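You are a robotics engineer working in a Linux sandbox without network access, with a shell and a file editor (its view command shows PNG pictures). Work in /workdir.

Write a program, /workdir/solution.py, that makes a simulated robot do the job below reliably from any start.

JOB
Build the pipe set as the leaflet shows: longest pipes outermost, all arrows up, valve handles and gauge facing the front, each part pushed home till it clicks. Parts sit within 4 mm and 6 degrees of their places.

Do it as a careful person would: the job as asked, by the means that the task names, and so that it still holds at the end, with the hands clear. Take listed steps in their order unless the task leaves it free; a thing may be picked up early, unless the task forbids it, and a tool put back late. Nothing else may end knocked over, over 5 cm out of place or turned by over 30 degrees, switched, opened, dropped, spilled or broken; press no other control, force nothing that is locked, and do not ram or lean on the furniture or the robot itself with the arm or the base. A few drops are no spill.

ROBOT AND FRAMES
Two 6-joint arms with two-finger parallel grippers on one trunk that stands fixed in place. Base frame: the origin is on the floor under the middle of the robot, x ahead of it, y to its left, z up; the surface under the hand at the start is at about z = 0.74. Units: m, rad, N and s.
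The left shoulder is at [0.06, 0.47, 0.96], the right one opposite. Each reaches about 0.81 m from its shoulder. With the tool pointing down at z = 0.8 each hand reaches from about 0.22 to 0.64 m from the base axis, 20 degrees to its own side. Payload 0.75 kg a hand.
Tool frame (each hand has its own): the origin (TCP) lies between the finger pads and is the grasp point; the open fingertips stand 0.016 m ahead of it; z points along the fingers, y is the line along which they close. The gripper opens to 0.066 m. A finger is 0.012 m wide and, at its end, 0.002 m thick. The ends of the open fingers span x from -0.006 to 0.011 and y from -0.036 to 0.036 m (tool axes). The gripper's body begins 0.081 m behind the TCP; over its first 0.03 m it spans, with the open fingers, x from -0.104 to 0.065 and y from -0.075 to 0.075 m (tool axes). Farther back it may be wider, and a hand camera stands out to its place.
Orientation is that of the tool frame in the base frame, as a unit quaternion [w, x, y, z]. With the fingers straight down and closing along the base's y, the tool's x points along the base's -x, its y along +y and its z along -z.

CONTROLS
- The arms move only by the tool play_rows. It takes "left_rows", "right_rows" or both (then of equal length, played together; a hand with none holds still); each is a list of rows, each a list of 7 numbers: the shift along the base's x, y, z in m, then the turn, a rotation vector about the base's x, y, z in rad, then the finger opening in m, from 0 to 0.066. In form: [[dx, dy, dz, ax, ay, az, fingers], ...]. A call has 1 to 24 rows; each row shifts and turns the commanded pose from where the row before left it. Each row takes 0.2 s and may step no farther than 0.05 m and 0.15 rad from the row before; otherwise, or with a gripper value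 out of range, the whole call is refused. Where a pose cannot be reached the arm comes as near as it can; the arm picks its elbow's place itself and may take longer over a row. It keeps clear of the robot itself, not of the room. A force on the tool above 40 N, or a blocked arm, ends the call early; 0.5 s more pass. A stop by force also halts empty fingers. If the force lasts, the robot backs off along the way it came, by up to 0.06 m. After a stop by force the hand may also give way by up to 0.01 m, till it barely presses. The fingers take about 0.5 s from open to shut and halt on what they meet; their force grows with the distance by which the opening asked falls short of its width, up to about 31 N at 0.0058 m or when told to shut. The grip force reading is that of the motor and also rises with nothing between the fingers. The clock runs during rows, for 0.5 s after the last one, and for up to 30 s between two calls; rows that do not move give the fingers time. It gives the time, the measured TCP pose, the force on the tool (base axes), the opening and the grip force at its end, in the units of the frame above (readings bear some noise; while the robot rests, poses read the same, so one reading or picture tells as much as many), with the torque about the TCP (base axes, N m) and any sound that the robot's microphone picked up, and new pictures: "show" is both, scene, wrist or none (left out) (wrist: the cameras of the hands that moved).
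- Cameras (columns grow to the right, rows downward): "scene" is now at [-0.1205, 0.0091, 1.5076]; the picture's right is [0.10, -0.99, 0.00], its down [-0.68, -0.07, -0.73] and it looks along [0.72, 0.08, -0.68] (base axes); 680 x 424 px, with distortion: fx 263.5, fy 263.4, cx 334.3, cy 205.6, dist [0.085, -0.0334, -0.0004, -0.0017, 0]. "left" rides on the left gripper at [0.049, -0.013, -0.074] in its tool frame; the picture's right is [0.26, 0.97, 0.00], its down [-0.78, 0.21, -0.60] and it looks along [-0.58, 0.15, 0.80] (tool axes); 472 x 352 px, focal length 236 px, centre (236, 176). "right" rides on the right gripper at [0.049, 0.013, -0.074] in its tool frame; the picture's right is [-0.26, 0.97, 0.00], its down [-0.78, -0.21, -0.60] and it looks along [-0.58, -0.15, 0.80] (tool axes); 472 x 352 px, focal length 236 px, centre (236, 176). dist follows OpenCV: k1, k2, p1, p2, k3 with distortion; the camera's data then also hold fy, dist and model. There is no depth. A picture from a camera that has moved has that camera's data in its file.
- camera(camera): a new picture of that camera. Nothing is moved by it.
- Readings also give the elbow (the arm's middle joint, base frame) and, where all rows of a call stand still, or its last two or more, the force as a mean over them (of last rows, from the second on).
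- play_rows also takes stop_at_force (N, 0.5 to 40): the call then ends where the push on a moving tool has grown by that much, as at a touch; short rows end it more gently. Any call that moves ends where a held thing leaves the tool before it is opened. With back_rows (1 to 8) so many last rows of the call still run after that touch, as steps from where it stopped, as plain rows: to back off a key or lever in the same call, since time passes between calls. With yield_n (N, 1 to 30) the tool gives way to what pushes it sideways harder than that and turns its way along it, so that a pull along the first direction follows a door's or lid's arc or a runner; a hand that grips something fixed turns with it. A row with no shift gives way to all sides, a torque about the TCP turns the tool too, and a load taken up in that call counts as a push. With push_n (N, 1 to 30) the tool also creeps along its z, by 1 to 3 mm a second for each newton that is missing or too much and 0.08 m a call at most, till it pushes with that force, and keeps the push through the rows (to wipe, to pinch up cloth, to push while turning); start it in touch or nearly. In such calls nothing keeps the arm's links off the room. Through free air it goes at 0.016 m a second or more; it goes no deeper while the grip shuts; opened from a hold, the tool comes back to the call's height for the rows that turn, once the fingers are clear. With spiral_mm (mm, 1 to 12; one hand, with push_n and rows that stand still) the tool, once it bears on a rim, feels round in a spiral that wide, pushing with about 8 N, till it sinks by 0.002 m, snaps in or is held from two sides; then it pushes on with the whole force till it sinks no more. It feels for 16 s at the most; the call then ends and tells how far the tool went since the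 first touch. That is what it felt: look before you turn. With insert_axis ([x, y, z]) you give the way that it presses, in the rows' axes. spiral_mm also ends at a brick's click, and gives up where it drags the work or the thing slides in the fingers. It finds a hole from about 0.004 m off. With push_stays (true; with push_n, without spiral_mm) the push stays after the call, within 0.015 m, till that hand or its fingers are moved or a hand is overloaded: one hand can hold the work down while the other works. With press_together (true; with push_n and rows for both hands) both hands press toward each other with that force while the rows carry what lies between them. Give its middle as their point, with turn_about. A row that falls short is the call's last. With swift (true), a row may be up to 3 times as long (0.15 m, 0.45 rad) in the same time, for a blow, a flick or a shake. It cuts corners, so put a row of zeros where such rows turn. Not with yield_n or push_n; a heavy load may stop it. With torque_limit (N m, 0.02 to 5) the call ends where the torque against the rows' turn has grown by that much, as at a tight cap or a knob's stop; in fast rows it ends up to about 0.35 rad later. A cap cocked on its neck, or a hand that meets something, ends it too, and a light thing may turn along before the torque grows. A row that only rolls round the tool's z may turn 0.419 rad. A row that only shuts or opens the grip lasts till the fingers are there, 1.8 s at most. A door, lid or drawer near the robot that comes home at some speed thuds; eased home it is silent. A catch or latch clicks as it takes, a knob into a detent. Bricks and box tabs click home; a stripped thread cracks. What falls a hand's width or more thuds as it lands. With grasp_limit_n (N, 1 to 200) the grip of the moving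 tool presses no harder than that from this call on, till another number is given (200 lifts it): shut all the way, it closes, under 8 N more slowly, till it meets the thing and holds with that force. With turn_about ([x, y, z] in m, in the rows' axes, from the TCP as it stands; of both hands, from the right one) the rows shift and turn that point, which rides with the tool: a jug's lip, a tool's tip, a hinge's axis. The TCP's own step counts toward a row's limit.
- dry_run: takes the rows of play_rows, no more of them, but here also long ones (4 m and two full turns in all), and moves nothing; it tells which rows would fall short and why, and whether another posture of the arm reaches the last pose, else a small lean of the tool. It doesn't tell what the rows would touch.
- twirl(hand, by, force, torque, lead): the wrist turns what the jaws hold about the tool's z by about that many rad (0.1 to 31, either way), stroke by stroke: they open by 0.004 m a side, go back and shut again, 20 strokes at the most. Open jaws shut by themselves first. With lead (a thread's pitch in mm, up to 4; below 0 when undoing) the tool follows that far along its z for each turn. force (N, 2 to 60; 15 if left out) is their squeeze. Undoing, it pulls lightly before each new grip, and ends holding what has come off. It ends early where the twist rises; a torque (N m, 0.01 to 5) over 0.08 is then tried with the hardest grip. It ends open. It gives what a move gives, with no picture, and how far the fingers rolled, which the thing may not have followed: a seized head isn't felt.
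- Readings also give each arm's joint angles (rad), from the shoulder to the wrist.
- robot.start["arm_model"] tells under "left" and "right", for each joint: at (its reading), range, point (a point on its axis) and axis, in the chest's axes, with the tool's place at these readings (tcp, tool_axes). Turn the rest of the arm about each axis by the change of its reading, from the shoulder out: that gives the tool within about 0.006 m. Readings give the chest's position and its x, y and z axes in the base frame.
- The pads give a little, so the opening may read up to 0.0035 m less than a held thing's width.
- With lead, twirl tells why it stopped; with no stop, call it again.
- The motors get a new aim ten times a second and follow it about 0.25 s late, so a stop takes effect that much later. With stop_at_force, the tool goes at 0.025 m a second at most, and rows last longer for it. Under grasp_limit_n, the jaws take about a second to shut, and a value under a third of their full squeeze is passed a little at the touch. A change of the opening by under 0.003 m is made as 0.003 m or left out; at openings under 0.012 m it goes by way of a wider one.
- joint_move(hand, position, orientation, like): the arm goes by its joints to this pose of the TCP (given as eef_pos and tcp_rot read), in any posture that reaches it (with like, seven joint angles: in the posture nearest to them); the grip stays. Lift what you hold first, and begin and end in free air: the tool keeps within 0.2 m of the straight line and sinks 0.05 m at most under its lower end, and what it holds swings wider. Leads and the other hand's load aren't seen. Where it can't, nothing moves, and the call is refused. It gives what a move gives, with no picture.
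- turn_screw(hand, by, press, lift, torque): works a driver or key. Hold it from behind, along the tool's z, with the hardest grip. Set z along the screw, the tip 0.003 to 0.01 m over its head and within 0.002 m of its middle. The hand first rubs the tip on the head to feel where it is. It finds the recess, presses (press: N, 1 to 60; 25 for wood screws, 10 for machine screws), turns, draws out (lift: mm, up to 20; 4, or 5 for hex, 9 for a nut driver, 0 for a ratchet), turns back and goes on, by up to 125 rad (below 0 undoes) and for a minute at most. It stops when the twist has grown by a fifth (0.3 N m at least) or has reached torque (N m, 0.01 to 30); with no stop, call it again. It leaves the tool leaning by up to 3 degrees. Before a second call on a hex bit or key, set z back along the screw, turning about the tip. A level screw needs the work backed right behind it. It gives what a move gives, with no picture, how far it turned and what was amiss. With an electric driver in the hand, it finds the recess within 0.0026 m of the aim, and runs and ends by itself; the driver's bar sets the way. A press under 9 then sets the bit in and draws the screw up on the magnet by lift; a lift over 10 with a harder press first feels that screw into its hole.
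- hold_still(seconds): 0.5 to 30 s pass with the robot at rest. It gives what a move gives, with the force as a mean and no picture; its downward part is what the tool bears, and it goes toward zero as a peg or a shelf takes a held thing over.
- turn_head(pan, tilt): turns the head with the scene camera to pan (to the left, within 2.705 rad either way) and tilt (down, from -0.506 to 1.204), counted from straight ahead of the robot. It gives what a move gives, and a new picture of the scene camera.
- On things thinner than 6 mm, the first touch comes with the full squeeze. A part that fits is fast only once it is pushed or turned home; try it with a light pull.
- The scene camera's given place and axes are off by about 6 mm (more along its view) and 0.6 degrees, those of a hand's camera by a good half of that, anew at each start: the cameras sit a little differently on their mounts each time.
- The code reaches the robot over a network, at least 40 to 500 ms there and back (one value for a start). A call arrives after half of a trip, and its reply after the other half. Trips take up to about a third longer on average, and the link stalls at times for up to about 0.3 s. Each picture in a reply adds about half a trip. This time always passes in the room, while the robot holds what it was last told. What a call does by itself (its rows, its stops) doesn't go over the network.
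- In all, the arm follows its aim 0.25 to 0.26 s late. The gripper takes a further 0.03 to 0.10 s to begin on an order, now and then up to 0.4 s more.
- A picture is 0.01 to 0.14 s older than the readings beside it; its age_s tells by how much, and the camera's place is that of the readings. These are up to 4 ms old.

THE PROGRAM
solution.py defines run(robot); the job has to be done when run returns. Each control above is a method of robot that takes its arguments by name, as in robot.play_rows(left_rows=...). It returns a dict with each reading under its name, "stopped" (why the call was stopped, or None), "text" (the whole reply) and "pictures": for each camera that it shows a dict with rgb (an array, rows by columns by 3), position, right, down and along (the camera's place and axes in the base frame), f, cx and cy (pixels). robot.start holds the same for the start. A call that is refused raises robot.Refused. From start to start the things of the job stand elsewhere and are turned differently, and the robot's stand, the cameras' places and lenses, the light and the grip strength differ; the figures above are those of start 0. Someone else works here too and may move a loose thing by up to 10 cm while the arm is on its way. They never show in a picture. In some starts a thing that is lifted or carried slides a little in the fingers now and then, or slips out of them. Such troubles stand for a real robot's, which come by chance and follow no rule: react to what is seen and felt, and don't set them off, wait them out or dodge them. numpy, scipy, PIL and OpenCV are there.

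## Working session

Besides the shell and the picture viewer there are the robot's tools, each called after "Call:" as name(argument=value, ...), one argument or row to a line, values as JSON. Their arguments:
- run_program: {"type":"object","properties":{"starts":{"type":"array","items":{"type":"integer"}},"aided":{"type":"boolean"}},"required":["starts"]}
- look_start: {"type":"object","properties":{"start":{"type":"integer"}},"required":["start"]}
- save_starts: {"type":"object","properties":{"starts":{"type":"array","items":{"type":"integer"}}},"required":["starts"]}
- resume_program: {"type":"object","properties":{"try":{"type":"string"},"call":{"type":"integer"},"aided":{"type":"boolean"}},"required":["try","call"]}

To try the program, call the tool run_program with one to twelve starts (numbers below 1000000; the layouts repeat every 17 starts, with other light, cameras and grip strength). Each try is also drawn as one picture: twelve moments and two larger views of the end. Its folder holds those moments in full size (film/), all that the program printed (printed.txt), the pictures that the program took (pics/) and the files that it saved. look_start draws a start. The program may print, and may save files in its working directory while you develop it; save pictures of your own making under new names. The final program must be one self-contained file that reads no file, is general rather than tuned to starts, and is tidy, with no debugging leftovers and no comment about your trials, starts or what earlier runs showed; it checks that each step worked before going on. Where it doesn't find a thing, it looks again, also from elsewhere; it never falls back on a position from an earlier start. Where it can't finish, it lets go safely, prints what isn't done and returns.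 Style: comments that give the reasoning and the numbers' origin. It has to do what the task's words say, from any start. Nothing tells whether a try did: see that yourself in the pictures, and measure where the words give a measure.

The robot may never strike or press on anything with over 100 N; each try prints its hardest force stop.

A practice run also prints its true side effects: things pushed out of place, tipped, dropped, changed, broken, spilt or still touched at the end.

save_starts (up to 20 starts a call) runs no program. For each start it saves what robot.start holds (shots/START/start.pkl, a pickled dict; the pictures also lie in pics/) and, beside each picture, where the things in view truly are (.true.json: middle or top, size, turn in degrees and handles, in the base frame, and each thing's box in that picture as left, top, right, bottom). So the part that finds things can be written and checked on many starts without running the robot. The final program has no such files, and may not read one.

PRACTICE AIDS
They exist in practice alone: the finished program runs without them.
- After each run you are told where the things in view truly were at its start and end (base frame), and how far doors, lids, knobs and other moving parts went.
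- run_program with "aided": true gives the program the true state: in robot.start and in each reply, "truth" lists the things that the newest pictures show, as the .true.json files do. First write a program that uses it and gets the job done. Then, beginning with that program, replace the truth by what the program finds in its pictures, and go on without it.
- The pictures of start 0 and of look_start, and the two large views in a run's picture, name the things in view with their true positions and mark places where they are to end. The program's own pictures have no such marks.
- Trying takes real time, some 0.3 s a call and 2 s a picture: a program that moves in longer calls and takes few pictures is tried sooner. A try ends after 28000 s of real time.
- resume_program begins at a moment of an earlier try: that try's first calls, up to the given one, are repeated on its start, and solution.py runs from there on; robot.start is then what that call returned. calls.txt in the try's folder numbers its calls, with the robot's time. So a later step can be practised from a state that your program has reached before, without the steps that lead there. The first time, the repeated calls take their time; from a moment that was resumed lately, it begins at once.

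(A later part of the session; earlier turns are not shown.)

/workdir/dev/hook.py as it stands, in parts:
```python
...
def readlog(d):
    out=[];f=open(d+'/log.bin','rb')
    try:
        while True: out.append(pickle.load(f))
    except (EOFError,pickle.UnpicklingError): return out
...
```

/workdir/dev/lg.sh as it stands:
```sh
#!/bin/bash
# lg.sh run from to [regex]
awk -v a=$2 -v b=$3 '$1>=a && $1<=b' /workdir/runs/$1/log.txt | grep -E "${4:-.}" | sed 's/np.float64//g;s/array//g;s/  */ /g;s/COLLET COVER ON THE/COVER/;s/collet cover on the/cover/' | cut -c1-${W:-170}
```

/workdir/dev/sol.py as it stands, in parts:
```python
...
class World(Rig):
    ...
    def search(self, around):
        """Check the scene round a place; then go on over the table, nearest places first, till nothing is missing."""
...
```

Call:
run_program(
  starts=[30,31,33,34,35,37,38,39,40,49],
  aided=true,
)

```text
start 30: the program ran to its end; ended at 1656 s after 678 calls; force stops 0; side effects: none; picture: runs/020_start30/film.png
truly, at the start (base frame, m): riser board middle [0.618, -0.071, 0.777], turned -159.0 degrees; red taped copper pipe middle [0.422, 0.274, 0.792], turned -77.0 degrees; blue taped copper pipe middle [0.443, 0.177, 0.786], turned -77.0 degrees; long copper pipe middle [0.473, 0.337, 0.804], turned -77.0 degrees; long plastic pipe middle [0.484, 0.288, 0.804], turned -77.0 degrees; red collet cover middle [0.308, 0.305, 0.747], turned -105.0 degrees; red collet cover middle [0.309, -0.116, 0.747], turned -39.0 degrees; blue collet cover middle [0.595, 0.121, 0.747], turned -114.0 degrees; blue collet cover middle [0.444, 0.087, 0.747], turned 79.0 degrees; red service valve middle [0.521, -0.303, 0.79], turned -105.0 degrees; blue service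 valve middle [0.485, -0.434, 0.79], turned -105.0 degrees; check valve middle [0.507, -0.37, 0.793], turned -105.0 degrees; push-on gauge middle [0.568, -0.467, 0.803], turned -105.0 degrees; red taped plastic pipe middle [0.495, 0.239, 0.786], turned -77.0 degrees; blue taped plastic pipe middle [0.411, 0.323, 0.792], turned -77.0 degrees; grey blanking plug middle [0.281, 0.002, 0.749], turned -178.0 degrees
truly, at the end (base frame, m): riser board middle [0.488, -0.147, 0.777], turned -154.0 degrees; red taped copper pipe middle [0.531, -0.131, 0.835], turned 31.0 degrees; long copper pipe middle [0.612, -0.092, 0.847], turned -143.0 degrees; long plastic pipe middle [0.37, -0.211, 0.847], turned -31.0 degrees; red collet cover middle [0.531, -0.131, 0.817], turned -123.0 degrees; red collet cover middle [0.612, -0.092, 0.817], turned 20.0 degrees; blue collet cover middle [0.45, -0.171, 0.817], turned 82.0 degrees; blue collet cover middle [0.37, -0.211, 0.817], turned -27.0 degrees; red service valve middle [0.529, -0.127, 0.893], turned -154.0 degrees; blue service valve middle [0.448, -0.167, 0.881], turned -154.0 degrees; check valve middle [0.612, -0.092, 0.92], turned 11.0 degrees; push-on gauge middle [0.37, -0.211, 0.93], turned -151.0 degrees; red taped plastic pipe middle [0.531, -0.132, 0.945], turned -157.0 degrees; blue taped plastic pipe middle [0.45, -0.171, 0.939], turned -12.0 degrees; grey blanking plug middle [0.612, -0.092, 0.958], turned 136.0 degrees; test link middle [0.491, -0.151, 0.986], turned -154.0 degrees
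Looking again: the collet cover on the long copper pipe is not where it was.
Looking again: the left arm cannot reach along that line.
16 of 16 parts have clicked home.
END calls 678 sim 1656 cpu 180 real 1959 MB 253

start 31: the program ran to its end; ended at 1569 s after 629 calls; force stops 0; side effects: none; picture: runs/020_start31/film.png
truly, at the start (base frame, m): riser board middle [0.469, -0.03, 0.777], turned -91.0 degrees; red taped copper pipe middle [0.369, 0.343, 0.792], turned -52.0 degrees; blue taped copper pipe middle [0.431, 0.265, 0.786], turned -52.0 degrees; long copper pipe middle [0.388, 0.422, 0.804], turned -52.0 degrees; long plastic pipe middle [0.419, 0.383, 0.804], turned -52.0 degrees; red collet cover middle [0.339, 0.072, 0.747], turned 59.0 degrees; red collet cover middle [0.35, -0.111, 0.747], turned -50.0 degrees; blue collet cover middle [0.353, -0.252, 0.747], turned 132.0 degrees; blue collet cover middle [0.598, -0.173, 0.747], turned -55.0 degrees; red service valve middle [0.307, -0.354, 0.79], turned -75.0 degrees; blue service valve middle [0.374, -0.516, 0.762], turned -35.0 degrees; check valve middle [0.329, -0.418, 0.793], turned -75.0 degrees; push-on gauge middle [0.43, -0.472, 0.803], turned -75.0 degrees; red taped plastic pipe middle [0.45, 0.343, 0.786], turned -52.0 degrees; blue taped plastic pipe middle [0.338, 0.382, 0.792], turned -52.0 degrees; grey blanking plug middle [0.258, 0.385, 0.749], turned 47.0 degrees
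truly, at the end (base frame, m): riser board middle [0.47, -0.027, 0.777], turned -91.0 degrees; red taped copper pipe middle [0.476, 0.017, 0.835], turned 161.0 degrees; blue taped copper pipe middle [0.475, -0.073, 0.829], turned -152.0 degrees; long copper pipe middle [0.478, 0.107, 0.847], turned -57.0 degrees; long plastic pipe middle [0.473, -0.162, 0.847], turned 140.0 degrees; red collet cover middle [0.478, 0.107, 0.817], turned 175.0 degrees; red collet cover middle [0.476, 0.017, 0.817], turned -19.0 degrees; blue collet cover middle [0.475, -0.072, 0.817], turned 177.0 degrees; blue collet cover middle [0.473, -0.162, 0.817], turned -143.0 degrees; red service valve middle [0.471, 0.018, 0.893], turned -91.0 degrees; blue service valve middle [0.47, -0.072, 0.881], turned -91.0 degrees; check valve middle [0.478, 0.107, 0.92], turned 63.0 degrees; push-on gauge middle [0.473, -0.162, 0.93], turned -90.0 degrees; red taped plastic pipe middle [0.476, 0.017, 0.945], turned -153.0 degrees; blue taped plastic pipe middle [0.475, -0.073, 0.939], turned 36.0 degrees; grey blanking plug middle [0.478, 0.107, 0.958], turned 131.0 degrees
MODE drop
Looking again: the test link is not where it was.
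16 of 16 parts have clicked home.
END calls 629 sim 1568 cpu 158 real 1875 MB 210

start 33: the program ran to its end; ended at 1779 s after 640 calls; force stops 0; side effects: none; picture: runs/020_start33/film.png
truly, at the start (base frame, m): riser board middle [0.571, 0.005, 0.777], turned 97.0 degrees; red taped copper pipe middle [0.48, 0.42, 0.792], turned -100.0 degrees; blue taped copper pipe middle [0.464, 0.321, 0.786], turned -100.0 degrees; long copper pipe middle [0.552, 0.458, 0.804], turned -100.0 degrees; long plastic pipe middle [0.543, 0.409, 0.804], turned -100.0 degrees; red collet cover middle [0.343, 0.193, 0.747], turned 37.0 degrees; red collet cover middle [0.347, -0.204, 0.747], turned -134.0 degrees; blue collet cover middle [0.368, 0.415, 0.747], turned -4.0 degrees; blue collet cover middle [0.448, 0.055, 0.747], turned 103.0 degrees; red service valve middle [0.463, -0.283, 0.79], turned -83.0 degrees; blue service valve middle [0.477, -0.461, 0.761], turned -55.0 degrees; check valve middle [0.49, -0.387, 0.767], turned 58.0 degrees; push-on gauge middle [0.569, -0.417, 0.803], turned -83.0 degrees; red taped plastic pipe middle [0.535, 0.36, 0.786], turned -100.0 degrees; blue taped plastic pipe middle [0.489, 0.469, 0.792], turned -100.0 degrees; grey blanking plug middle [0.459, 0.58, 0.749], turned -163.0 degrees
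truly, at the end (base frame, m): riser board middle [0.57, 0.005, 0.777], turned 97.0 degrees; red taped copper pipe middle [0.571, -0.04, 0.835], turned 169.0 degrees; blue taped copper pipe middle [0.56, 0.049, 0.829], turned -55.0 degrees; long copper pipe middle [0.582, -0.129, 0.847], turned -117.0 degrees; long plastic pipe middle [0.549, 0.138, 0.847], turned 109.0 degrees; red collet cover middle [0.571, -0.04, 0.817], turned -17.0 degrees; red collet cover middle [0.582, -0.129, 0.817], turned -111.0 degrees; blue collet cover middle [0.56, 0.049, 0.817], turned -89.0 degrees; blue collet cover middle [0.549, 0.138, 0.817], turned 115.0 degrees; red service valve middle [0.576, -0.039, 0.893], turned 98.0 degrees; blue service valve middle [0.564, 0.05, 0.881], turned 96.0 degrees; check valve middle [0.582, -0.129, 0.92], turned -90.0 degrees; push-on gauge middle [0.549, 0.138, 0.93], turned 100.0 degrees; red taped plastic pipe middle [0.571, -0.04, 0.945], turned 160.0 degrees; blue taped plastic pipe middle [0.56, 0.049, 0.939], turned 136.0 degrees; grey blanking plug middle [0.582, -0.129, 0.958], turned -9.0 degrees
Looking again: a row fell short.
16 of 16 parts have clicked home.
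END calls 640 sim 1779 cpu 137 real 2064 MB 201

start 34: the program ran to its end; ended at 3861 s after 923 calls; force stops 0; side effects: set gauge is still touched; picture: runs/020_start34/film.png
truly, at the start (base frame, m): riser board middle [0.509, 0.032, 0.777], turned -94.0 degrees; red taped copper pipe middle [0.473, 0.438, 0.792], turned -109.0 degrees; blue taped copper pipe middle [0.441, 0.343, 0.786], turned -109.0 degrees; long copper pipe middle [0.55, 0.465, 0.804], turned -109.0 degrees; long plastic pipe middle [0.534, 0.417, 0.804], turned -109.0 degrees; red collet cover middle [0.368, 0.263, 0.747], turned 143.0 degrees; red collet cover middle [0.368, -0.039, 0.747], turned -54.0 degrees; blue collet cover middle [0.347, 0.456, 0.747], turned 124.0 degrees; blue collet cover middle [0.317, -0.276, 0.747], turned 38.0 degrees; red service valve middle [0.51, -0.297, 0.79], turned -82.0 degrees; blue service valve middle [0.53, -0.432, 0.79], turned -82.0 degrees; check valve middle [0.523, -0.385, 0.767], turned 76.0 degrees; push-on gauge middle [0.619, -0.429, 0.803], turned -82.0 degrees; red taped plastic pipe middle [0.518, 0.37, 0.786], turned -109.0 degrees; blue taped plastic pipe middle [0.489, 0.485, 0.792], turned -109.0 degrees; grey blanking plug middle [0.379, 0.029, 0.749], turned 173.0 degrees
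truly, at the end (base frame, m): riser board middle [0.577, -0.009, 0.777], turned -84.0 degrees; red taped copper pipe middle [0.577, 0.037, 0.835], turned 177.0 degrees; blue taped copper pipe middle [0.587, -0.053, 0.829], turned 152.0 degrees; long copper pipe middle [0.567, 0.126, 0.847], turned -104.0 degrees; long plastic pipe middle [0.597, -0.142, 0.847], turned 148.0 degrees; red collet cover middle [0.567, 0.126, 0.817], turned 122.0 degrees; red collet cover middle [0.577, 0.037, 0.817], turned -16.0 degrees; blue collet cover middle [0.587, -0.053, 0.817], turned 38.0 degrees; blue collet cover middle [0.597, -0.142, 0.817], turned -164.0 degrees; red service valve middle [0.573, 0.036, 0.893], turned -78.0 degrees; blue service valve middle [0.583, -0.053, 0.881], turned -83.0 degrees; check valve middle [0.567, 0.126, 0.92], turned -155.0 degrees; push-on gauge middle [0.29, -0.388, 0.994], turned -155.0 degrees; red taped plastic pipe middle [0.516, 0.371, 0.786], turned -108.0 degrees; blue taped plastic pipe middle [0.487, 0.486, 0.792], turned -108.0 degrees; grey blanking plug middle [0.379, 0.029, 0.749], turned 173.0 degrees
MODE press
Looking again: the gauge did not click.
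Looking again: the gauge is nowhere to be seen.
Looking again: the board is nowhere to be seen.
Looking again: the board is nowhere to be seen.
Looking again: the board is nowhere to be seen.
Looking again: the board is nowhere to be seen.
Looking again: the board is nowhere to be seen.
Stopped: the board is nowhere to be seen.
Not done: the gauge is not fitted.
Not done: the red taped plastic pipe is not fitted.
Not done: the blue taped plastic pipe is not fitted.
Not done: the blanking plug is not fitted.
Not done: the test link is not fitted.
11 of 16 parts have clicked home.
END calls 923 sim 3861 cpu 1453 real 5227 MB 487

start 35: the program ran to its end; ended at 1922 s after 669 calls; force stops 0; side effects: none; picture: runs/020_start35/film.png
truly, at the start (base frame, m): riser board middle [0.397, 0.035, 0.777], turned -91.0 degrees; red taped copper pipe middle [0.23, 0.384, 0.792], turned -88.0 degrees; blue taped copper pipe middle [0.233, 0.284, 0.786], turned -88.0 degrees; long copper pipe middle [0.293, 0.436, 0.804], turned -88.0 degrees; long plastic pipe middle [0.294, 0.386, 0.804], turned -88.0 degrees; red collet cover middle [0.293, 0.151, 0.747], turned -35.0 degrees; red collet cover middle [0.523, -0.175, 0.747], turned 43.0 degrees; blue collet cover middle [0.385, 0.367, 0.747], turned 31.0 degrees; blue collet cover middle [0.278, 0.001, 0.747], turned 64.0 degrees; red service valve middle [0.274, -0.243, 0.759], turned 66.0 degrees; blue service valve middle [0.216, -0.456, 0.759], turned -145.0 degrees; check valve middle [0.257, -0.352, 0.793], turned -96.0 degrees; push-on gauge middle [0.332, -0.439, 0.803], turned -96.0 degrees; red taped plastic pipe middle [0.296, 0.336, 0.786], turned -88.0 degrees; blue taped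 plastic pipe middle [0.229, 0.434, 0.792], turned -88.0 degrees; grey blanking plug middle [0.366, 0.292, 0.749], turned 76.0 degrees
truly, at the end (base frame, m): riser board middle [0.395, 0.038, 0.777], turned -91.0 degrees; red taped copper pipe middle [0.401, 0.083, 0.835], turned -179.0 degrees; blue taped copper pipe middle [0.4, -0.007, 0.829], turned 16.0 degrees; long copper pipe middle [0.402, 0.173, 0.847], turned 79.0 degrees; long plastic pipe middle [0.399, -0.097, 0.847], turned -48.0 degrees; red collet cover middle [0.402, 0.173, 0.817], turned 126.0 degrees; red collet cover middle [0.401, 0.083, 0.817], turned -31.0 degrees; blue collet cover middle [0.4, -0.007, 0.817], turned 121.0 degrees; blue collet cover middle [0.399, -0.097, 0.817], turned -34.0 degrees; red service valve middle [0.396, 0.083, 0.893], turned -95.0 degrees; blue service valve middle [0.396, -0.009, 0.881], turned -64.0 degrees; check valve middle [0.402, 0.173, 0.92], turned 57.0 degrees; push-on gauge middle [0.399, -0.097, 0.93], turned -90.0 degrees; red taped plastic pipe middle [0.401, 0.083, 0.945], turned 123.0 degrees; blue taped plastic pipe middle [0.4, -0.007, 0.939], turned 11.0 degrees; grey blanking plug middle [0.402, 0.173, 0.958], turned 86.0 degrees
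MODE drop
Looking again: the collet cover on the long plastic pipe is not where it was.
16 of 16 parts have clicked home.
END calls 669 sim 1922 cpu 170 real 2216 MB 344

start 37: the program ran to its end; ended at 2155 s after 811 calls; force stops 0; side effects: none; picture: runs/020_start37/film.png
truly, at the start (base frame, m): riser board middle [0.495, 0.02, 0.777], turned -90.0 degrees; red taped copper pipe middle [0.404, 0.411, 0.792], turned -61.0 degrees; blue taped copper pipe middle [0.452, 0.323, 0.786], turned -61.0 degrees; long copper pipe middle [0.436, 0.486, 0.804], turned -61.0 degrees; long plastic pipe middle [0.46, 0.442, 0.804], turned -61.0 degrees; red collet cover middle [0.368, 0.069, 0.747], turned -46.0 degrees; red collet cover middle [0.322, -0.154, 0.747], turned -156.0 degrees; blue collet cover middle [0.617, 0.068, 0.747], turned 164.0 degrees; blue collet cover middle [0.365, 0.127, 0.747], turned 34.0 degrees; red service valve middle [0.401, -0.171, 0.754], turned 86.0 degrees; blue service valve middle [0.364, -0.455, 0.759], turned -113.0 degrees; check valve middle [0.365, -0.337, 0.793], turned -79.0 degrees; push-on gauge middle [0.462, -0.398, 0.803], turned -79.0 degrees; red taped plastic pipe middle [0.484, 0.398, 0.786], turned -61.0 degrees; blue taped plastic pipe middle [0.379, 0.455, 0.792], turned -61.0 degrees; grey blanking plug middle [0.413, 0.191, 0.749], turned -68.0 degrees
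truly, at the end (base frame, m): riser board middle [0.487, 0.031, 0.777], turned -89.0 degrees; red taped copper pipe middle [0.491, 0.076, 0.835], turned -130.0 degrees; blue taped copper pipe middle [0.493, -0.014, 0.829], turned 168.0 degrees; long copper pipe middle [0.49, 0.166, 0.847], turned 79.0 degrees; long plastic pipe middle [0.494, -0.104, 0.847], turned 16.0 degrees; red collet cover middle [0.49, 0.166, 0.817], turned -30.0 degrees; red collet cover middle [0.491, 0.076, 0.817], turned -63.0 degrees; blue collet cover middle [0.494, -0.104, 0.817], turned -169.0 degrees; blue collet cover middle [0.493, -0.014, 0.817], turned 14.0 degrees; red service valve middle [0.486, 0.076, 0.893], turned -88.0 degrees; blue service valve middle [0.488, -0.014, 0.881], turned -90.0 degrees; check valve middle [0.49, 0.166, 0.92], turned 44.0 degrees; push-on gauge middle [0.494, -0.104, 0.93], turned -87.0 degrees; red taped plastic pipe middle [0.491, 0.076, 0.945], turned -46.0 degrees; blue taped plastic pipe middle [0.493, -0.014, 0.939], turned 168.0 degrees; grey blanking plug middle [0.49, 0.166, 0.958], turned 102.0 degrees
MODE press
Looking again: the collet cover on the red taped copper pipe caught on the rim.
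Looking again: the collet cover on the long plastic pipe is not where it was.
Looking again: the part has slipped out.
Looking again: the blue service valve caught on the rim.
Looking again: the blue taped plastic pipe caught on the rim.
16 of 16 parts have clicked home.
END calls 811 sim 2155 cpu 175 real 2444 MB 211

start 38: the program ran to its end; ended at 1874 s after 809 calls; force stops 0; side effects: none; picture: runs/020_start38/film.png
truly, at the start (base frame, m): riser board middle [0.555, 0.0, 0.777], turned 93.0 degrees; red taped copper pipe middle [0.348, 0.237, 0.792], turned -70.0 degrees; blue taped copper pipe middle [0.383, 0.143, 0.786], turned -70.0 degrees; long copper pipe middle [0.391, 0.306, 0.804], turned -70.0 degrees; long plastic pipe middle [0.408, 0.259, 0.804], turned -70.0 degrees; red collet cover middle [0.334, 0.025, 0.747], turned -102.0 degrees; red collet cover middle [0.297, -0.311, 0.747], turned -11.0 degrees; blue collet cover middle [0.366, -0.073, 0.747], turned -20.0 degrees; blue collet cover middle [0.29, -0.055, 0.747], turned 91.0 degrees; red service valve middle [0.403, -0.224, 0.754], turned 84.0 degrees; blue service valve middle [0.389, -0.413, 0.79], turned -91.0 degrees; check valve middle [0.377, -0.358, 0.765], turned 83.0 degrees; push-on gauge middle [0.478, -0.425, 0.803], turned -91.0 degrees; red taped plastic pipe middle [0.426, 0.212, 0.786], turned -70.0 degrees; blue taped plastic pipe middle [0.331, 0.284, 0.792], turned -70.0 degrees; grey blanking plug middle [0.459, 0.451, 0.749], turned 19.0 degrees
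truly, at the end (base frame, m): riser board middle [0.554, 0.001, 0.777], turned 92.0 degrees; red taped copper pipe middle [0.55, -0.044, 0.835], turned -164.0 degrees; blue taped copper pipe middle [0.547, 0.046, 0.829], turned -167.0 degrees; long copper pipe middle [0.554, -0.134, 0.847], turned -161.0 degrees; long plastic pipe middle [0.543, 0.136, 0.847], turned -27.0 degrees; red collet cover middle [0.554, -0.134, 0.817], turned 31.0 degrees; red collet cover middle [0.55, -0.044, 0.817], turned 48.0 degrees; blue collet cover middle [0.543, 0.136, 0.817], turned -76.0 degrees; blue collet cover middle [0.547, 0.046, 0.817], turned -145.0 degrees; red service valve middle [0.555, -0.043, 0.893], turned 95.0 degrees; blue service valve middle [0.551, 0.046, 0.881], turned 88.0 degrees; check valve middle [0.554, -0.134, 0.92], turned -65.0 degrees; push-on gauge middle [0.543, 0.136, 0.93], turned 96.0 degrees; red taped plastic pipe middle [0.55, -0.044, 0.945], turned 55.0 degrees; blue taped plastic pipe middle [0.547, 0.046, 0.939], turned -16.0 degrees; grey blanking plug middle [0.554, -0.134, 0.958], turned -121.0 degrees
MODE press
Looking again: the gauge is not where it was.
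Looking again: the red taped plastic pipe caught on the rim.
Looking again: a row fell short.
Looking again: the blanking plug did not click.
Looking again: the test link did not click.
16 of 16 parts have clicked home.
END calls 809 sim 1874 cpu 178 real 2216 MB 266

start 39: the program ran to its end; ended at 1562 s after 631 calls; force stops 0; side effects: none; picture: runs/020_start39/film.png
truly, at the start (base frame, m): riser board middle [0.526, -0.019, 0.777], turned -83.0 degrees; red taped copper pipe middle [0.506, 0.389, 0.792], turned -112.0 degrees; blue taped copper pipe middle [0.469, 0.297, 0.786], turned -112.0 degrees; long copper pipe middle [0.584, 0.412, 0.804], turned -112.0 degrees; long plastic pipe middle [0.566, 0.365, 0.804], turned -112.0 degrees; red collet cover middle [0.396, -0.084, 0.747], turned 157.0 degrees; red collet cover middle [0.323, -0.263, 0.747], turned 65.0 degrees; blue collet cover middle [0.326, -0.106, 0.747], turned 7.0 degrees; blue collet cover middle [0.275, -0.065, 0.747], turned -136.0 degrees; red service valve middle [0.418, -0.286, 0.759], turned 163.0 degrees; blue service valve middle [0.417, -0.439, 0.79], turned -102.0 degrees; check valve middle [0.436, -0.374, 0.793], turned -102.0 degrees; push-on gauge middle [0.502, -0.468, 0.803], turned -102.0 degrees; red taped plastic pipe middle [0.547, 0.319, 0.786], turned -112.0 degrees; blue taped plastic pipe middle [0.525, 0.436, 0.792], turned -112.0 degrees; grey blanking plug middle [0.307, 0.05, 0.749], turned 3.0 degrees
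truly, at the end (base frame, m): riser board middle [0.526, -0.019, 0.777], turned -83.0 degrees; red taped copper pipe middle [0.525, 0.026, 0.835], turned 142.0 degrees; blue taped copper pipe middle [0.537, -0.063, 0.829], turned 157.0 degrees; long copper pipe middle [0.514, 0.116, 0.847], turned -14.0 degrees; long plastic pipe middle [0.548, -0.152, 0.847], turned 132.0 degrees; red collet cover middle [0.514, 0.116, 0.817], turned -169.0 degrees; red collet cover middle [0.525, 0.026, 0.817], turned -15.0 degrees; blue collet cover middle [0.548, -0.152, 0.817], turned -122.0 degrees; blue collet cover middle [0.537, -0.063, 0.817], turned 93.0 degrees; red service valve middle [0.521, 0.026, 0.893], turned -83.0 degrees; blue service valve middle [0.532, -0.063, 0.881], turned -83.0 degrees; check valve middle [0.514, 0.116, 0.92], turned 18.0 degrees; push-on gauge middle [0.548, -0.152, 0.93], turned -80.0 degrees; red taped plastic pipe middle [0.525, 0.026, 0.945], turned 149.0 degrees; blue taped plastic pipe middle [0.537, -0.063, 0.939], turned 158.0 degrees; grey blanking plug middle [0.514, 0.116, 0.958], turned -171.0 degrees
MODE drop
FORCED DROP long plastic pipe
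Looking again: the part has slipped out.
FORCED DROP blue service valve
Looking again: the part has slipped out.
16 of 16 parts have clicked home.
END calls 631 sim 1562 cpu 151 real 1896 MB 266

start 40: the program ran to its end; ended at 1661 s after 653 calls; force stops 0; side effects: none; picture: runs/020_start40/film.png
truly, at the start (base frame, m): riser board middle [0.475, -0.014, 0.777], turned -90.0 degrees; red taped copper pipe middle [0.26, 0.34, 0.792], turned -108.0 degrees; blue taped copper pipe middle [0.229, 0.245, 0.786], turned -108.0 degrees; long copper pipe middle [0.337, 0.368, 0.804], turned -108.0 degrees; long plastic pipe middle [0.321, 0.321, 0.804], turned -108.0 degrees; red collet cover middle [0.276, -0.006, 0.747], turned -80.0 degrees; red collet cover middle [0.22, -0.327, 0.747], turned -41.0 degrees; blue collet cover middle [0.324, -0.067, 0.747], turned 28.0 degrees; blue collet cover middle [0.334, -0.194, 0.747], turned 86.0 degrees; red service valve middle [0.374, -0.292, 0.759], turned 23.0 degrees; blue service valve middle [0.354, -0.475, 0.79], turned -98.0 degrees; check valve middle [0.368, -0.408, 0.793], turned -98.0 degrees; push-on gauge middle [0.44, -0.497, 0.803], turned -98.0 degrees; red taped plastic pipe middle [0.306, 0.273, 0.786], turned -108.0 degrees; blue taped plastic pipe middle [0.276, 0.388, 0.792], turned -108.0 degrees; grey blanking plug middle [0.257, 0.078, 0.749], turned 129.0 degrees
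truly, at the end (base frame, m): riser board middle [0.474, -0.017, 0.777], turned -90.0 degrees; red taped copper pipe middle [0.479, 0.028, 0.835], turned 173.0 degrees; blue taped copper pipe middle [0.48, -0.062, 0.829], turned -48.0 degrees; long copper pipe middle [0.479, 0.118, 0.847], turned -103.0 degrees; long plastic pipe middle [0.48, -0.152, 0.847], turned -26.0 degrees; red collet cover middle [0.479, 0.118, 0.817], turned -45.0 degrees; red collet cover middle [0.479, 0.028, 0.817], turned -126.0 degrees; blue collet cover middle [0.48, -0.062, 0.817], turned -94.0 degrees; blue collet cover middle [0.48, -0.152, 0.817], turned 107.0 degrees; red service valve middle [0.475, 0.028, 0.893], turned -90.0 degrees; blue service valve middle [0.475, -0.062, 0.881], turned -90.0 degrees; check valve middle [0.479, 0.118, 0.92], turned 19.0 degrees; push-on gauge middle [0.48, -0.152, 0.93], turned -88.0 degrees; red taped plastic pipe middle [0.479, 0.028, 0.945], turned 132.0 degrees; blue taped plastic pipe middle [0.48, -0.062, 0.939], turned -8.0 degrees; grey blanking plug middle [0.479, 0.118, 0.958], turned 81.0 degrees
MODE press
Looking again: the collet cover on the red taped copper pipe caught on the rim.
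16 of 16 parts have clicked home.
END calls 653 sim 1661 cpu 152 real 2013 MB 290

start 49: the program ran to its end; ended at 842 s after 289 calls; force stops 0; side effects: none; picture: runs/020_start49/film.png
truly, at the start (base frame, m): riser board middle [0.445, 0.005, 0.777], turned -90.0 degrees; red taped copper pipe middle [0.456, 0.411, 0.792], turned -106.0 degrees; blue taped copper pipe middle [0.428, 0.315, 0.786], turned -106.0 degrees; long copper pipe middle [0.531, 0.441, 0.804], turned -106.0 degrees; long plastic pipe middle [0.517, 0.393, 0.804], turned -106.0 degrees; red collet cover middle [0.354, 0.277, 0.747], turned 161.0 degrees; red collet cover middle [0.29, -0.119, 0.747], turned -161.0 degrees; blue collet cover middle [0.554, 0.085, 0.747], turned 11.0 degrees; blue collet cover middle [0.597, -0.111, 0.747], turned -122.0 degrees; red service valve middle [0.432, -0.254, 0.79], turned -106.0 degrees; blue service valve middle [0.393, -0.385, 0.79], turned -106.0 degrees; check valve middle [0.395, -0.32, 0.767], turned -62.0 degrees; push-on gauge middle [0.475, -0.419, 0.803], turned -106.0 degrees; red taped plastic pipe middle [0.503, 0.345, 0.786], turned -106.0 degrees; blue taped plastic pipe middle [0.47, 0.459, 0.792], turned -106.0 degrees; grey blanking plug middle [0.498, 0.238, 0.749], turned -108.0 degrees
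truly, at the end (base frame, m): riser board middle [0.447, 0.007, 0.777], turned -90.0 degrees; red taped copper pipe middle [0.451, 0.052, 0.835], turned 77.0 degrees; blue taped copper pipe middle [0.452, -0.038, 0.829], turned -88.0 degrees; long copper pipe middle [0.451, 0.142, 0.847], turned -133.0 degrees; long plastic pipe middle [0.452, -0.128, 0.847], turned 139.0 degrees; red collet cover middle [0.354, 0.277, 0.747], turned 161.0 degrees; red collet cover middle [0.451, 0.052, 0.817], turned -60.0 degrees; blue collet cover middle [0.69, 0.08, 0.746], turned 169.0 degrees; blue collet cover middle [0.597, -0.111, 0.747], turned -122.0 degrees; red service valve middle [0.432, -0.254, 0.79], turned -106.0 degrees; blue service valve middle [0.393, -0.385, 0.79], turned -106.0 degrees; check valve middle [0.395, -0.32, 0.767], turned -62.0 degrees; push-on gauge middle [0.475, -0.419, 0.803], turned -106.0 degrees; red taped plastic pipe middle [0.503, 0.345, 0.786], turned -106.0 degrees; blue taped plastic pipe middle [0.469, 0.459, 0.792], turned -106.0 degrees; grey blanking plug middle [0.498, 0.238, 0.749], turned -108.0 degrees
MODE drop
FORCED DROP blue taped copper pipe
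Looking again: the part has slipped out.
FORCED DROP collet cover on the blue taped copper pipe
Looking again: the part has slipped out.
Looking again: neither hand can take the collet cover on the blue taped copper pipe to its place.
Looking again: neither hand can take the collet cover on the blue taped copper pipe to its place.
Looking again: neither hand can take the collet cover on the blue taped copper pipe to its place.
Looking again: neither hand can take the collet cover on the blue taped copper pipe to its place.
Looking again: neither hand can take the collet cover on the blue taped copper pipe to its place.
Looking again: neither hand can take the collet cover on the blue taped copper pipe to its place.
Stopped: neither hand can take the collet cover on the blue taped copper pipe to its place.
Not done: the collet cover on the blue taped copper pipe is not fitted.
Not done: the collet cover on the long copper pipe is not fitted.
Not done: the collet cover on the long plastic pipe is not fitted.
Not done: the red service valve is not fitted.
Not done: the blue service valve is not fitted.
Not done: the check valve is not fitted.
Not done: the gauge is not fitted.
Not done: the red taped plastic pipe is not fitted.
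Not done: the blue taped plastic pipe is not fitted.
Not done: the blanking plug is not fitted.
Not done: the test link is not fitted.
5 of 16 parts have clicked home.
END calls 289 sim 841 cpu 99 real 1029 MB 218
```

```bash
cd /workdir; n=$(grep -n "BLUE SERVICE VALVE" runs/020_start35/log.txt | head -1 | cut -d: -f2 | awk '{print $1}'); m=$(grep "CHECK VALVE" runs/020_start35/log.txt | head -1 | awk '{print $1}'); W=200 dev/lg.sh 020_start35 $((n-10)) $m | grep -v support
```

```text
 402 1161s set down [-0.2 0.2 1.5 0.1 -0. 0.3] [-1. -0.2 8.5]
 411 1185s way round blue service valve -25.36 FLIPPED
 411 1185s inspect 2 [-1. -0. 0.2] [ 55.3 -13.5 170.7]
 411 1185s BLUE SERVICE VALVE pick right 6.1 pitch 27 at [ 0. 6.8 16.2] q [-0.3 0.3 2.5 0.3 0.9 -2.4]
 413 1193s refit [ 0.1 1. -0.4] [ 0. 0. -0.1] [82. 75. 77. 74. 76. 70. 73.] [140. 178.]
 416 1200s at [-0.6 -0. -0. -0. 0.1 0. ] [-4. -0.1 3.5]
 417 1201s width 27.9 29.4 33.0
 419 1205s refit [-0.9 0.4 -0.1] [-0. -1.1 -1.1] [73. -2. 33. 36. 23. 71. 72.] [139. 199.]
 419 1205s BLUE SERVICE VALVE take_over left 4.16 pitch 99 at [ 0. 0. 58.] q [-0.5 0.4 2.4 -2. 1.6 2.2]
 422 1216s refit [0.1 0. 0.4] [-0. 0.5 -0.1] [ 66. -32. 62. 25. -3. 57. 58.] [130. 196.]
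 425 1226s refit [-2.1 -1.1 -0.6] [-0.5 -0.4 1. ] [ 46. -22. -27. -27. 39. 42. -31.] [123. 231.]
 429 1234s at [-0.7 -0.1 -0.4 -0. -0.1 -0.3] [1.9 0. 3.6]
 430 1236s width 27.7 29.4 32.8
 434 1243s refit [ 0.5 -0.7 1.7] [-1.4 2.4 -3. ] [ 33. -9. 33. 16. -61. -45. -1.] [154. 345.]
 434 1243s BLUE SERVICE VALVE seat left 1.76 pitch 32 at [-0.3 -1.3 59.9] q [-1.1 0.7 1.1 0.6 1.1 -1.2]
 437 1258s watch 0.9
 439 1265s refit [ 0.9 -0.2 -1.1] [-0.6 -0.7 -1.4] [ 49. -32. 38. 20. -24. 30. 41.] [167. 350.]
 439 1265s measure (([ 0.1, -0.2, -0.4, -0.6, -0.3, -1.1]), 0.45) (([ 0.1, 0. , 0.3, -0.1, 0.3, 0. ]), 0.54) (([-0.5, -0.7, 0.2, -0.2, 0. , -0.1]), 0.57)
 439 1265s refit [-0. -0. 0.1] [-0.3 0.1 -0.5] [ 53. -37. 57. 39. 39. 38. -19.] [205. 422.]
 439 1265s way round blue service valve 811.91 
 439 1265s miss [-4.4 2.1 38.6 0.8 0.6 3.1]
 441 1270s measure (([ 0. , -0. , -0.2, -0.1, -0.1, -0.2]), 0.46) (([ 0.1, 0. , 0.2, 0. , 0.1, -0. ]), 0.56) (([ 0.1, 0.2, 0.1, 0.1, -0. , -0. ]), 0.59)
 441 1270s miss [-0.7 0.3 30.4 0.3 0.6 0.1]
 442 1272s down 18 [-0.6 0.2 16.3 -0.1 0.3 -0.1] [-0.9 0.1 2.1]
 443 1274s down 5 [-0.5 0.9 4.2 0.2 0.2 -0.2] [ 0.8 -0.1 2.3]
 444 1276s down 0 [-0.5 0.5 0.3 0.4 0.2 -0.1] [ 1.2 -1.3 3.7]
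 445 1278s push 13 [ 0.7 0.1 -0.1 0. -0.1 -0.1] [-3.7 6.2 16.4]
 446 1279s push 17 [ 1. -0.5 -0.5 0.1 0.2 0.1] [-4.4 10.1 20. ]
 447 1281s heard snap
 447 1281s push 21 [ 0.6 0.7 -1.3 -0.2 0.2 0. ] [ 7.4 -10.8 20.3]
 451 1287s measure (([ 0.3, 0.2, -1. , 0.5, -0.3, 5.8]), 0.61) (([0.1, 0. , 0. , 0. , 0.1, 0.1]), 0.06) (([-0.3, 0.1, 0.3, -0.1, -0.1, -0. ]), 0.69)
 451 1287s check [ 0. 0.5 -1. 0.5 -0.3 5.8]
 459 1317s way round check valve [25.4 7.4] 
 459 1317s inspect 2 [-1. 0.3 -0.1] [-0. 0.2 -0.1]
 459 1317s CHECK VALVE pick right 2.7 pitch -60 at [ 0. 0. 64.] q [ 0.8 0.6 1.9 -0.3 1.6 -0.2]
```

```bash
cd /workdir && cat dev/rp.py; W=200 dev/lg.sh 020_start35 330 411 'VALVE|inspect|way round|set down|width|refit' | tail -22; ls runs/020_start35/ck4*.pkl | head -8
```

```text
"""rp.py run ck calls [cols scale]: replay offline from a checkpoint; overlays of the last fit at those calls."""
from ds import *
import hook,os
class Done(BaseException): pass
class Replay:
    class Refused(Exception): pass
    def __init__(s,L,n,last): s.L={x[0]:x for x in L};s.start=L[0][3];s.n=n;s.last=last
    def __getattr__(s,name):
        def g(**k):
            s.n+=1
            if s.n>s.last or s.n not in s.L: raise Done
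            x=s.L[s.n]
            if x[1]!=name or set(x[2])!=set(k): print('DIVERGED at',s.n,name,list(k),x[1],list(x[2]));raise Done
            return x[3]
        return g
def at(run,ck,last=10**6):
    d='/workdir/runs/'+run;R=Replay(hook.readlog(d),ck,last);w=Fitter(R);hook.restore(w,vars(sol),f'{d}/ck{ck}.pkl')
    return w,R
def views_at(w,R,n):
    r=R.L[n][3];w.note(r);return [View(r['pictures'][a.side],a,w.other(a)) for a in w.arms if a.side in r['pictures']]
def ov(v,scene,wanted,scale=1.4):
    P,u,n,a,b,o=outline(v,wanted,scene,3);im=cv2.resize(v.rgb,None,fx=scale,fy=scale,interpolation=cv2.INTER_CUBIC)
    if len(P):
        off,su=edges_near(v,u,n,a,b,4);sh=su*np.exp(-.5*(off/.7)**2);sh=sh.sum(1)/(sh.sum(1)+.06)
        for x,s,c in zip((u+.5)*scale-.5,sh,a!=b): cv2.circle(im,tuple(np.round(x).astype(int)),1,((0,255,0) if s>.5 else (255,0,255)) if c else (255,255,0),-1)
    return im[::-1,::-1]
if __name__=='__main__':
    calls=[int(x) for x in sys.argv[3].split(',')];w,R=at(sys.argv[1],int(sys.argv[2]),max(calls));ims={}
    np.set_printoptions(precision=1);fit0=sol.fit
    def fit1(views,free,scene,*a,**k):
        r=fit0(views,free,scene,*a,**k)
        if R.n in calls: ims[R.n]=[ov(v,scene,list(r),float(sys.argv[5]) if len(sys.argv)>5 else 1.4) for v in views[-3:]]
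        return r
    sol.fit=fit1
    if os.environ.get('V'): sol.LOG=lambda *a:print(R.n,*[round(x,2) if isinstance(x,float) else x for x in a])
    try: hook.go_on(w)
    except (Done,Trouble): pass
    finally: sheet(sum(ims.values(),[]),'/workdir/v/a.png',int(sys.argv[4]) if len(sys.argv)>4 else 2)
 341 990s refit [-3.2 -2.2 -1.6] [-2.1 0.3 5.8] [ 99. -9. -11. -10. 96. 99. 89.] [178. 226.]
 341 990s RED SERVICE VALVE take_over left 4.78 pitch 76 at [ 0. 0. 58.] q [-0.8 0.6 1.6 -1.8 0.9 2. ]
 343 998s refit [-0.2 0. 0.3] [-0.8 -0.3 -0.5] [54. 2. 40. 20. 14. 44. -0.] [127. 219.]
 345 1005s refit [-1.6 -1.8 1.4] [-1.2 -0.6 0.3] [ 95. -56. 92. 47. 40. 92. -40.] [164. 211.]
 351 1016s width 27.7 29.4 32.8
 355 1023s refit [ 0.3 0. -1.2] [-0.4 1.9 0.6] [119. -11. 23. 112. 34. 108. 26.] [226. 318.]
 355 1023s RED SERVICE VALVE seat left 1.96 pitch 32 at [-0. 0.3 57.2] q [-0.9 0.3 1.7 0.3 0.6 -0.6]
 360 1042s refit [ 0.3 -0. -0.5] [-0.3 -0.2 -0.4] [145. 13. 143. 119. 95. 133. 138.] [255. 327.]
 360 1042s refit [-0. -0. -0.] [ 0. -0. 0.] [190. -17. 178. 146. 176. 165. 176.] [357. 487.]
 360 1042s way round red service valve 9651.68 
 380 1092s way round blue service valve 13.71 
 380 1092s inspect 2 [ 1.5 2.3 -6. ] [ 33.3 -81.4 -18. ]
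 386 1115s way round gauge [33.4 10. ] 
 386 1115s inspect 2 [ 0.2 -0.6 -0.3] [-0.4 0.6 -0.6]
 389 1128s refit [-0.7 -0. 0. ] [-0.2 -0.4 1. ] [59. 57. 56. 56. 56. 55. 57.] [104. 139.]
 395 1140s width 23.3 25.0 32.6
 397 1143s refit [ 1.4 0.8 -1.1] [-0.5 0.4 -1.2] [ 78. 68. 75. 28. -11. 75. 27.] [135. 175.]
 400 1156s refit [ 0. 0.2 -0.1] [-0.5 -0. -0.2] [75. 14. 66. 39. 3. 57. 31.] [144. 209.]
 402 1161s set down [-0.2 0.2 1.5 0.1 -0. 0.3] [-1. -0.2 8.5]
 411 1185s way round blue service valve -25.36 FLIPPED
 411 1185s inspect 2 [-1. -0. 0.2] [ 55.3 -13.5 170.7]
 411 1185s BLUE SERVICE VALVE pick right 6.1 pitch 27 at [ 0. 6.8 16.2] q [-0.3 0.3 2.5 0.3 0.9 -2.4]
runs/020_start35/ck405.pkl
runs/020_start35/ck419.pkl
runs/020_start35/ck42.pkl
runs/020_start35/ck434.pkl
runs/020_start35/ck451.pkl
runs/020_start35/ck467.pkl
runs/020_start35/ck493.pkl
```

```bash
cd /workdir/dev && python3 rp.py 020_start35 405 411,419,425,434,439,451 3 1.1 && python3 - <<'E'
import hook
L=hook.readlog('/workdir/runs/020_start35')
last=None
for x in L:
    for t in x[3].get('truth') or []:
        if t['name']=='blue service valve':
            s=(t['centre'],t['yaw'],t['tilt'],t['size'])
            if s!=last: print(x[0],s)
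            last=s
E
```

```text
0 ([0.216, -0.456, 0.759], -145.0, 79, [0.03, 0.039, 0.076])
396 ([0.215, -0.456, 0.759], -145.0, 79, [0.03, 0.039, 0.076])
417 ([0.216, -0.455, 0.76], -142.0, 78, [0.03, 0.039, 0.076])
418 ([0.215, -0.456, 0.794], -142.0, 78, [0.03, 0.039, 0.076])
420 ([0.399, -0.185, 1.02], -162.0, 72, [0.03, 0.039, 0.076])
421 ([0.263, 0.114, 0.949], -168.0, 73, [0.03, 0.039, 0.076])
423 ([0.263, 0.115, 0.949], -168.0, 73, [0.03, 0.039, 0.076])
428 ([0.263, 0.116, 0.949], -168.0, 73, [0.03, 0.039, 0.076])
430 ([0.262, 0.116, 0.949], -168.0, 73, [0.03, 0.039, 0.076])
432 ([0.261, 0.116, 0.948], -168.0, 73, [0.03, 0.039, 0.076])
436 ([0.266, 0.052, 0.954], -148.0, 18, [0.03, 0.039, 0.076])
437 ([0.398, -0.004, 0.92], -61.0, 1, [0.03, 0.039, 0.076])
438 ([0.398, -0.005, 0.92], -61.0, 1, [0.03, 0.039, 0.076])
440 ([0.396, -0.009, 0.913], -64.0, 1, [0.03, 0.039, 0.076])
441 ([0.396, -0.008, 0.912], -64.0, 1, [0.03, 0.039, 0.076])
442 ([0.396, -0.008, 0.898], -64.0, 1, [0.03, 0.039, 0.076])
443 ([0.396, -0.008, 0.886], -64.0, 1, [0.03, 0.039, 0.076])
444 ([0.396, -0.008, 0.882], -64.0, 1, [0.03, 0.039, 0.076])
445 ([0.396, -0.008, 0.882], -64.0, 0, [0.03, 0.039, 0.076])
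446 ([0.396, -0.009, 0.882], -64.0, 1, [0.03, 0.039, 0.076])
447 ([0.396, -0.008, 0.881], -64.0, 0, [0.03, 0.039, 0.076])
481 ([0.396, -0.009, 0.881], -64.0, 0, [0.03, 0.039, 0.076])
582 ([0.396, -0.01, 0.881], -64.0, 0, [0.03, 0.039, 0.076])
583 ([0.396, -0.009, 0.881], -64.0, 0, [0.03, 0.039, 0.076])
584 ([0.396, -0.01, 0.881], -64.0, 0, [0.03, 0.039, 0.076])
587 ([0.396, -0.009, 0.881], -64.0, 0, [0.03, 0.039, 0.076])
619 ([0.395, -0.009, 0.881], -64.0, 0, [0.03, 0.039, 0.076])
620 ([0.396, -0.009, 0.881], -64.0, 0, [0.03, 0.039, 0.076])
```

View /workdir/v/a.png

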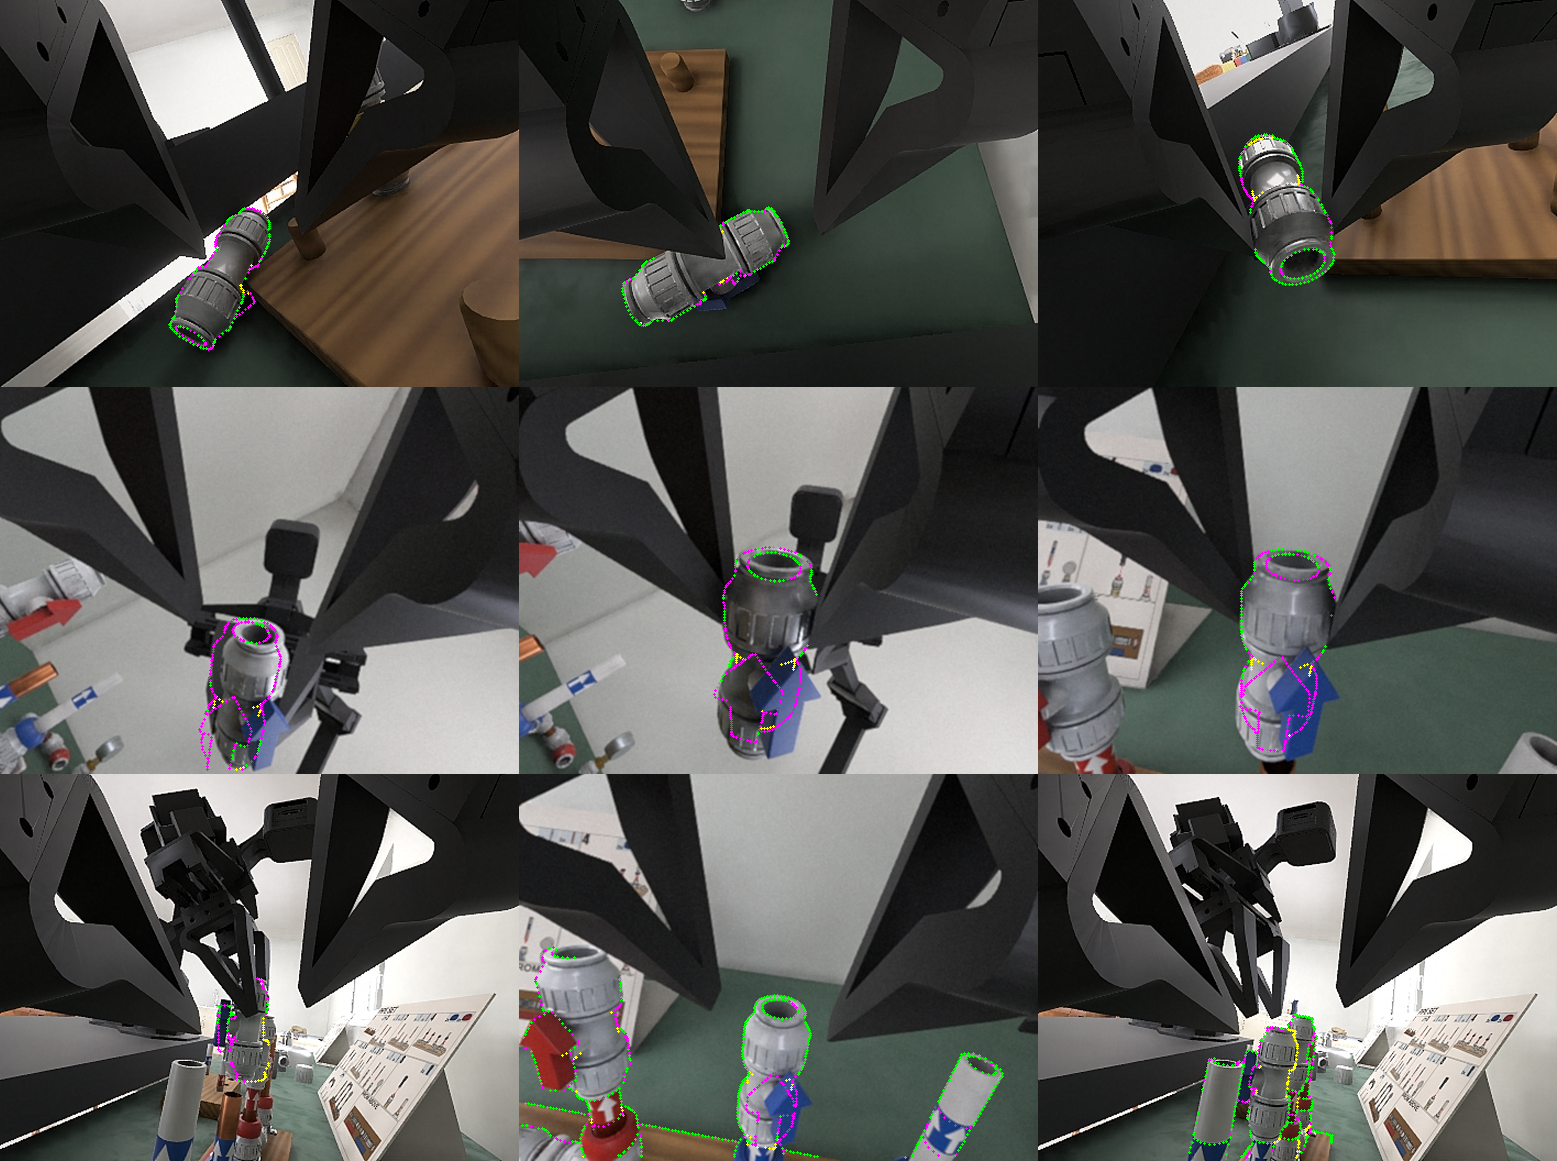

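```bash
cd /workdir/dev && cat > t35.py <<'E'
"""yaw of valves and gauge against the board: at the last line-up picture (true, believed), at the click, at the end; believed after release"""
import hook,glob,re,sys,numpy as np
N={'RED SERVICE VALVE':'red service valve','BLUE SERVICE VALVE':'blue service valve','GAUGE':'push-on gauge'}
for d in sorted(glob.glob('/workdir/runs/'+sys.argv[1])):
    L=hook.readlog(d);tr={}
    for x in L:
        for t in x[3].get('truth') or []: tr.setdefault(t['name'],[]).append((x[0],t))
    def yaw(n,c):
        f=lambda n:[t for k,t in tr[n] if k<=c][-1]['yaw']
        return int((f(n)-f('riser board')+180)%360-180)
    cur=None;out=[]
    for l in open(d+'/log.txt'):
        c=int(l.split()[0]) if l[:4].strip().isdigit() else 0
        m=re.search(r'\ds ([A-Z ]+?) +seat (\w)\w+ \S+ pitch (\S+) at \[(.*?)\]',l)
        if m: cur=N.get(m[1]);info=f"{m[1][:1]}{m[2]} h{float(m[4].split()[2]):.0f} p{m[3]}"
        elif cur and re.search(r's +miss',l): mc,my=c,float(l.split()[-1].strip('[]'))
        elif cur and re.search(r's +check \[',l):
            out.append(f"{info:13s}@{mc:4d} {yaw(cur,mc):3d}({my:4.1f}) rel{yaw(cur,c):3d}({float(l.split()[-1].strip('[]')):4.1f}) end{yaw(cur,9999):3d}");cur=None
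    print(d[-2:],' | '.join(out))
E
python3 t35.py '019_*'; python3 t35.py '020_*'
```

```text
19 Rr h57 p45   @ 348   0(-0.2) rel  0(-0.1) end  0 | Br h59 p15   @ 385   2( 0.3) rel  2( 0.5) end  2 | Gr h84 p15   @ 453   4( 0.1) rel  4( 2.3) end  4
20 Rl h18 p87   @ 400   0( 0.4) rel -1(-0.8) end  0 | Bl h18 p89   @ 457   1( 0.3) rel  1( 0.9) end  1 | Gr h71 p16   @ 565   3(-0.3) rel  2( 0.5) end  3
23 Traceback (most recent call last):
  File "/workdir/dev/t35.py", line 16, in <module>
    elif cur and re.search(r's +miss',l): mc,my=c,float(l.split()[-1].strip('[]'))
                                                  ~~~~~^^^^^^^^^^^^^^^^^^^^^^^^^^^
ValueError: could not convert string to float: ''
Traceback (most recent call last):
  File "/workdir/dev/t35.py", line 16, in <module>
    elif cur and re.search(r's +miss',l): mc,my=c,float(l.split()[-1].strip('[]'))
                                                  ~~~~~^^^^^^^^^^^^^^^^^^^^^^^^^^^
ValueError: could not convert string to float: ''
```

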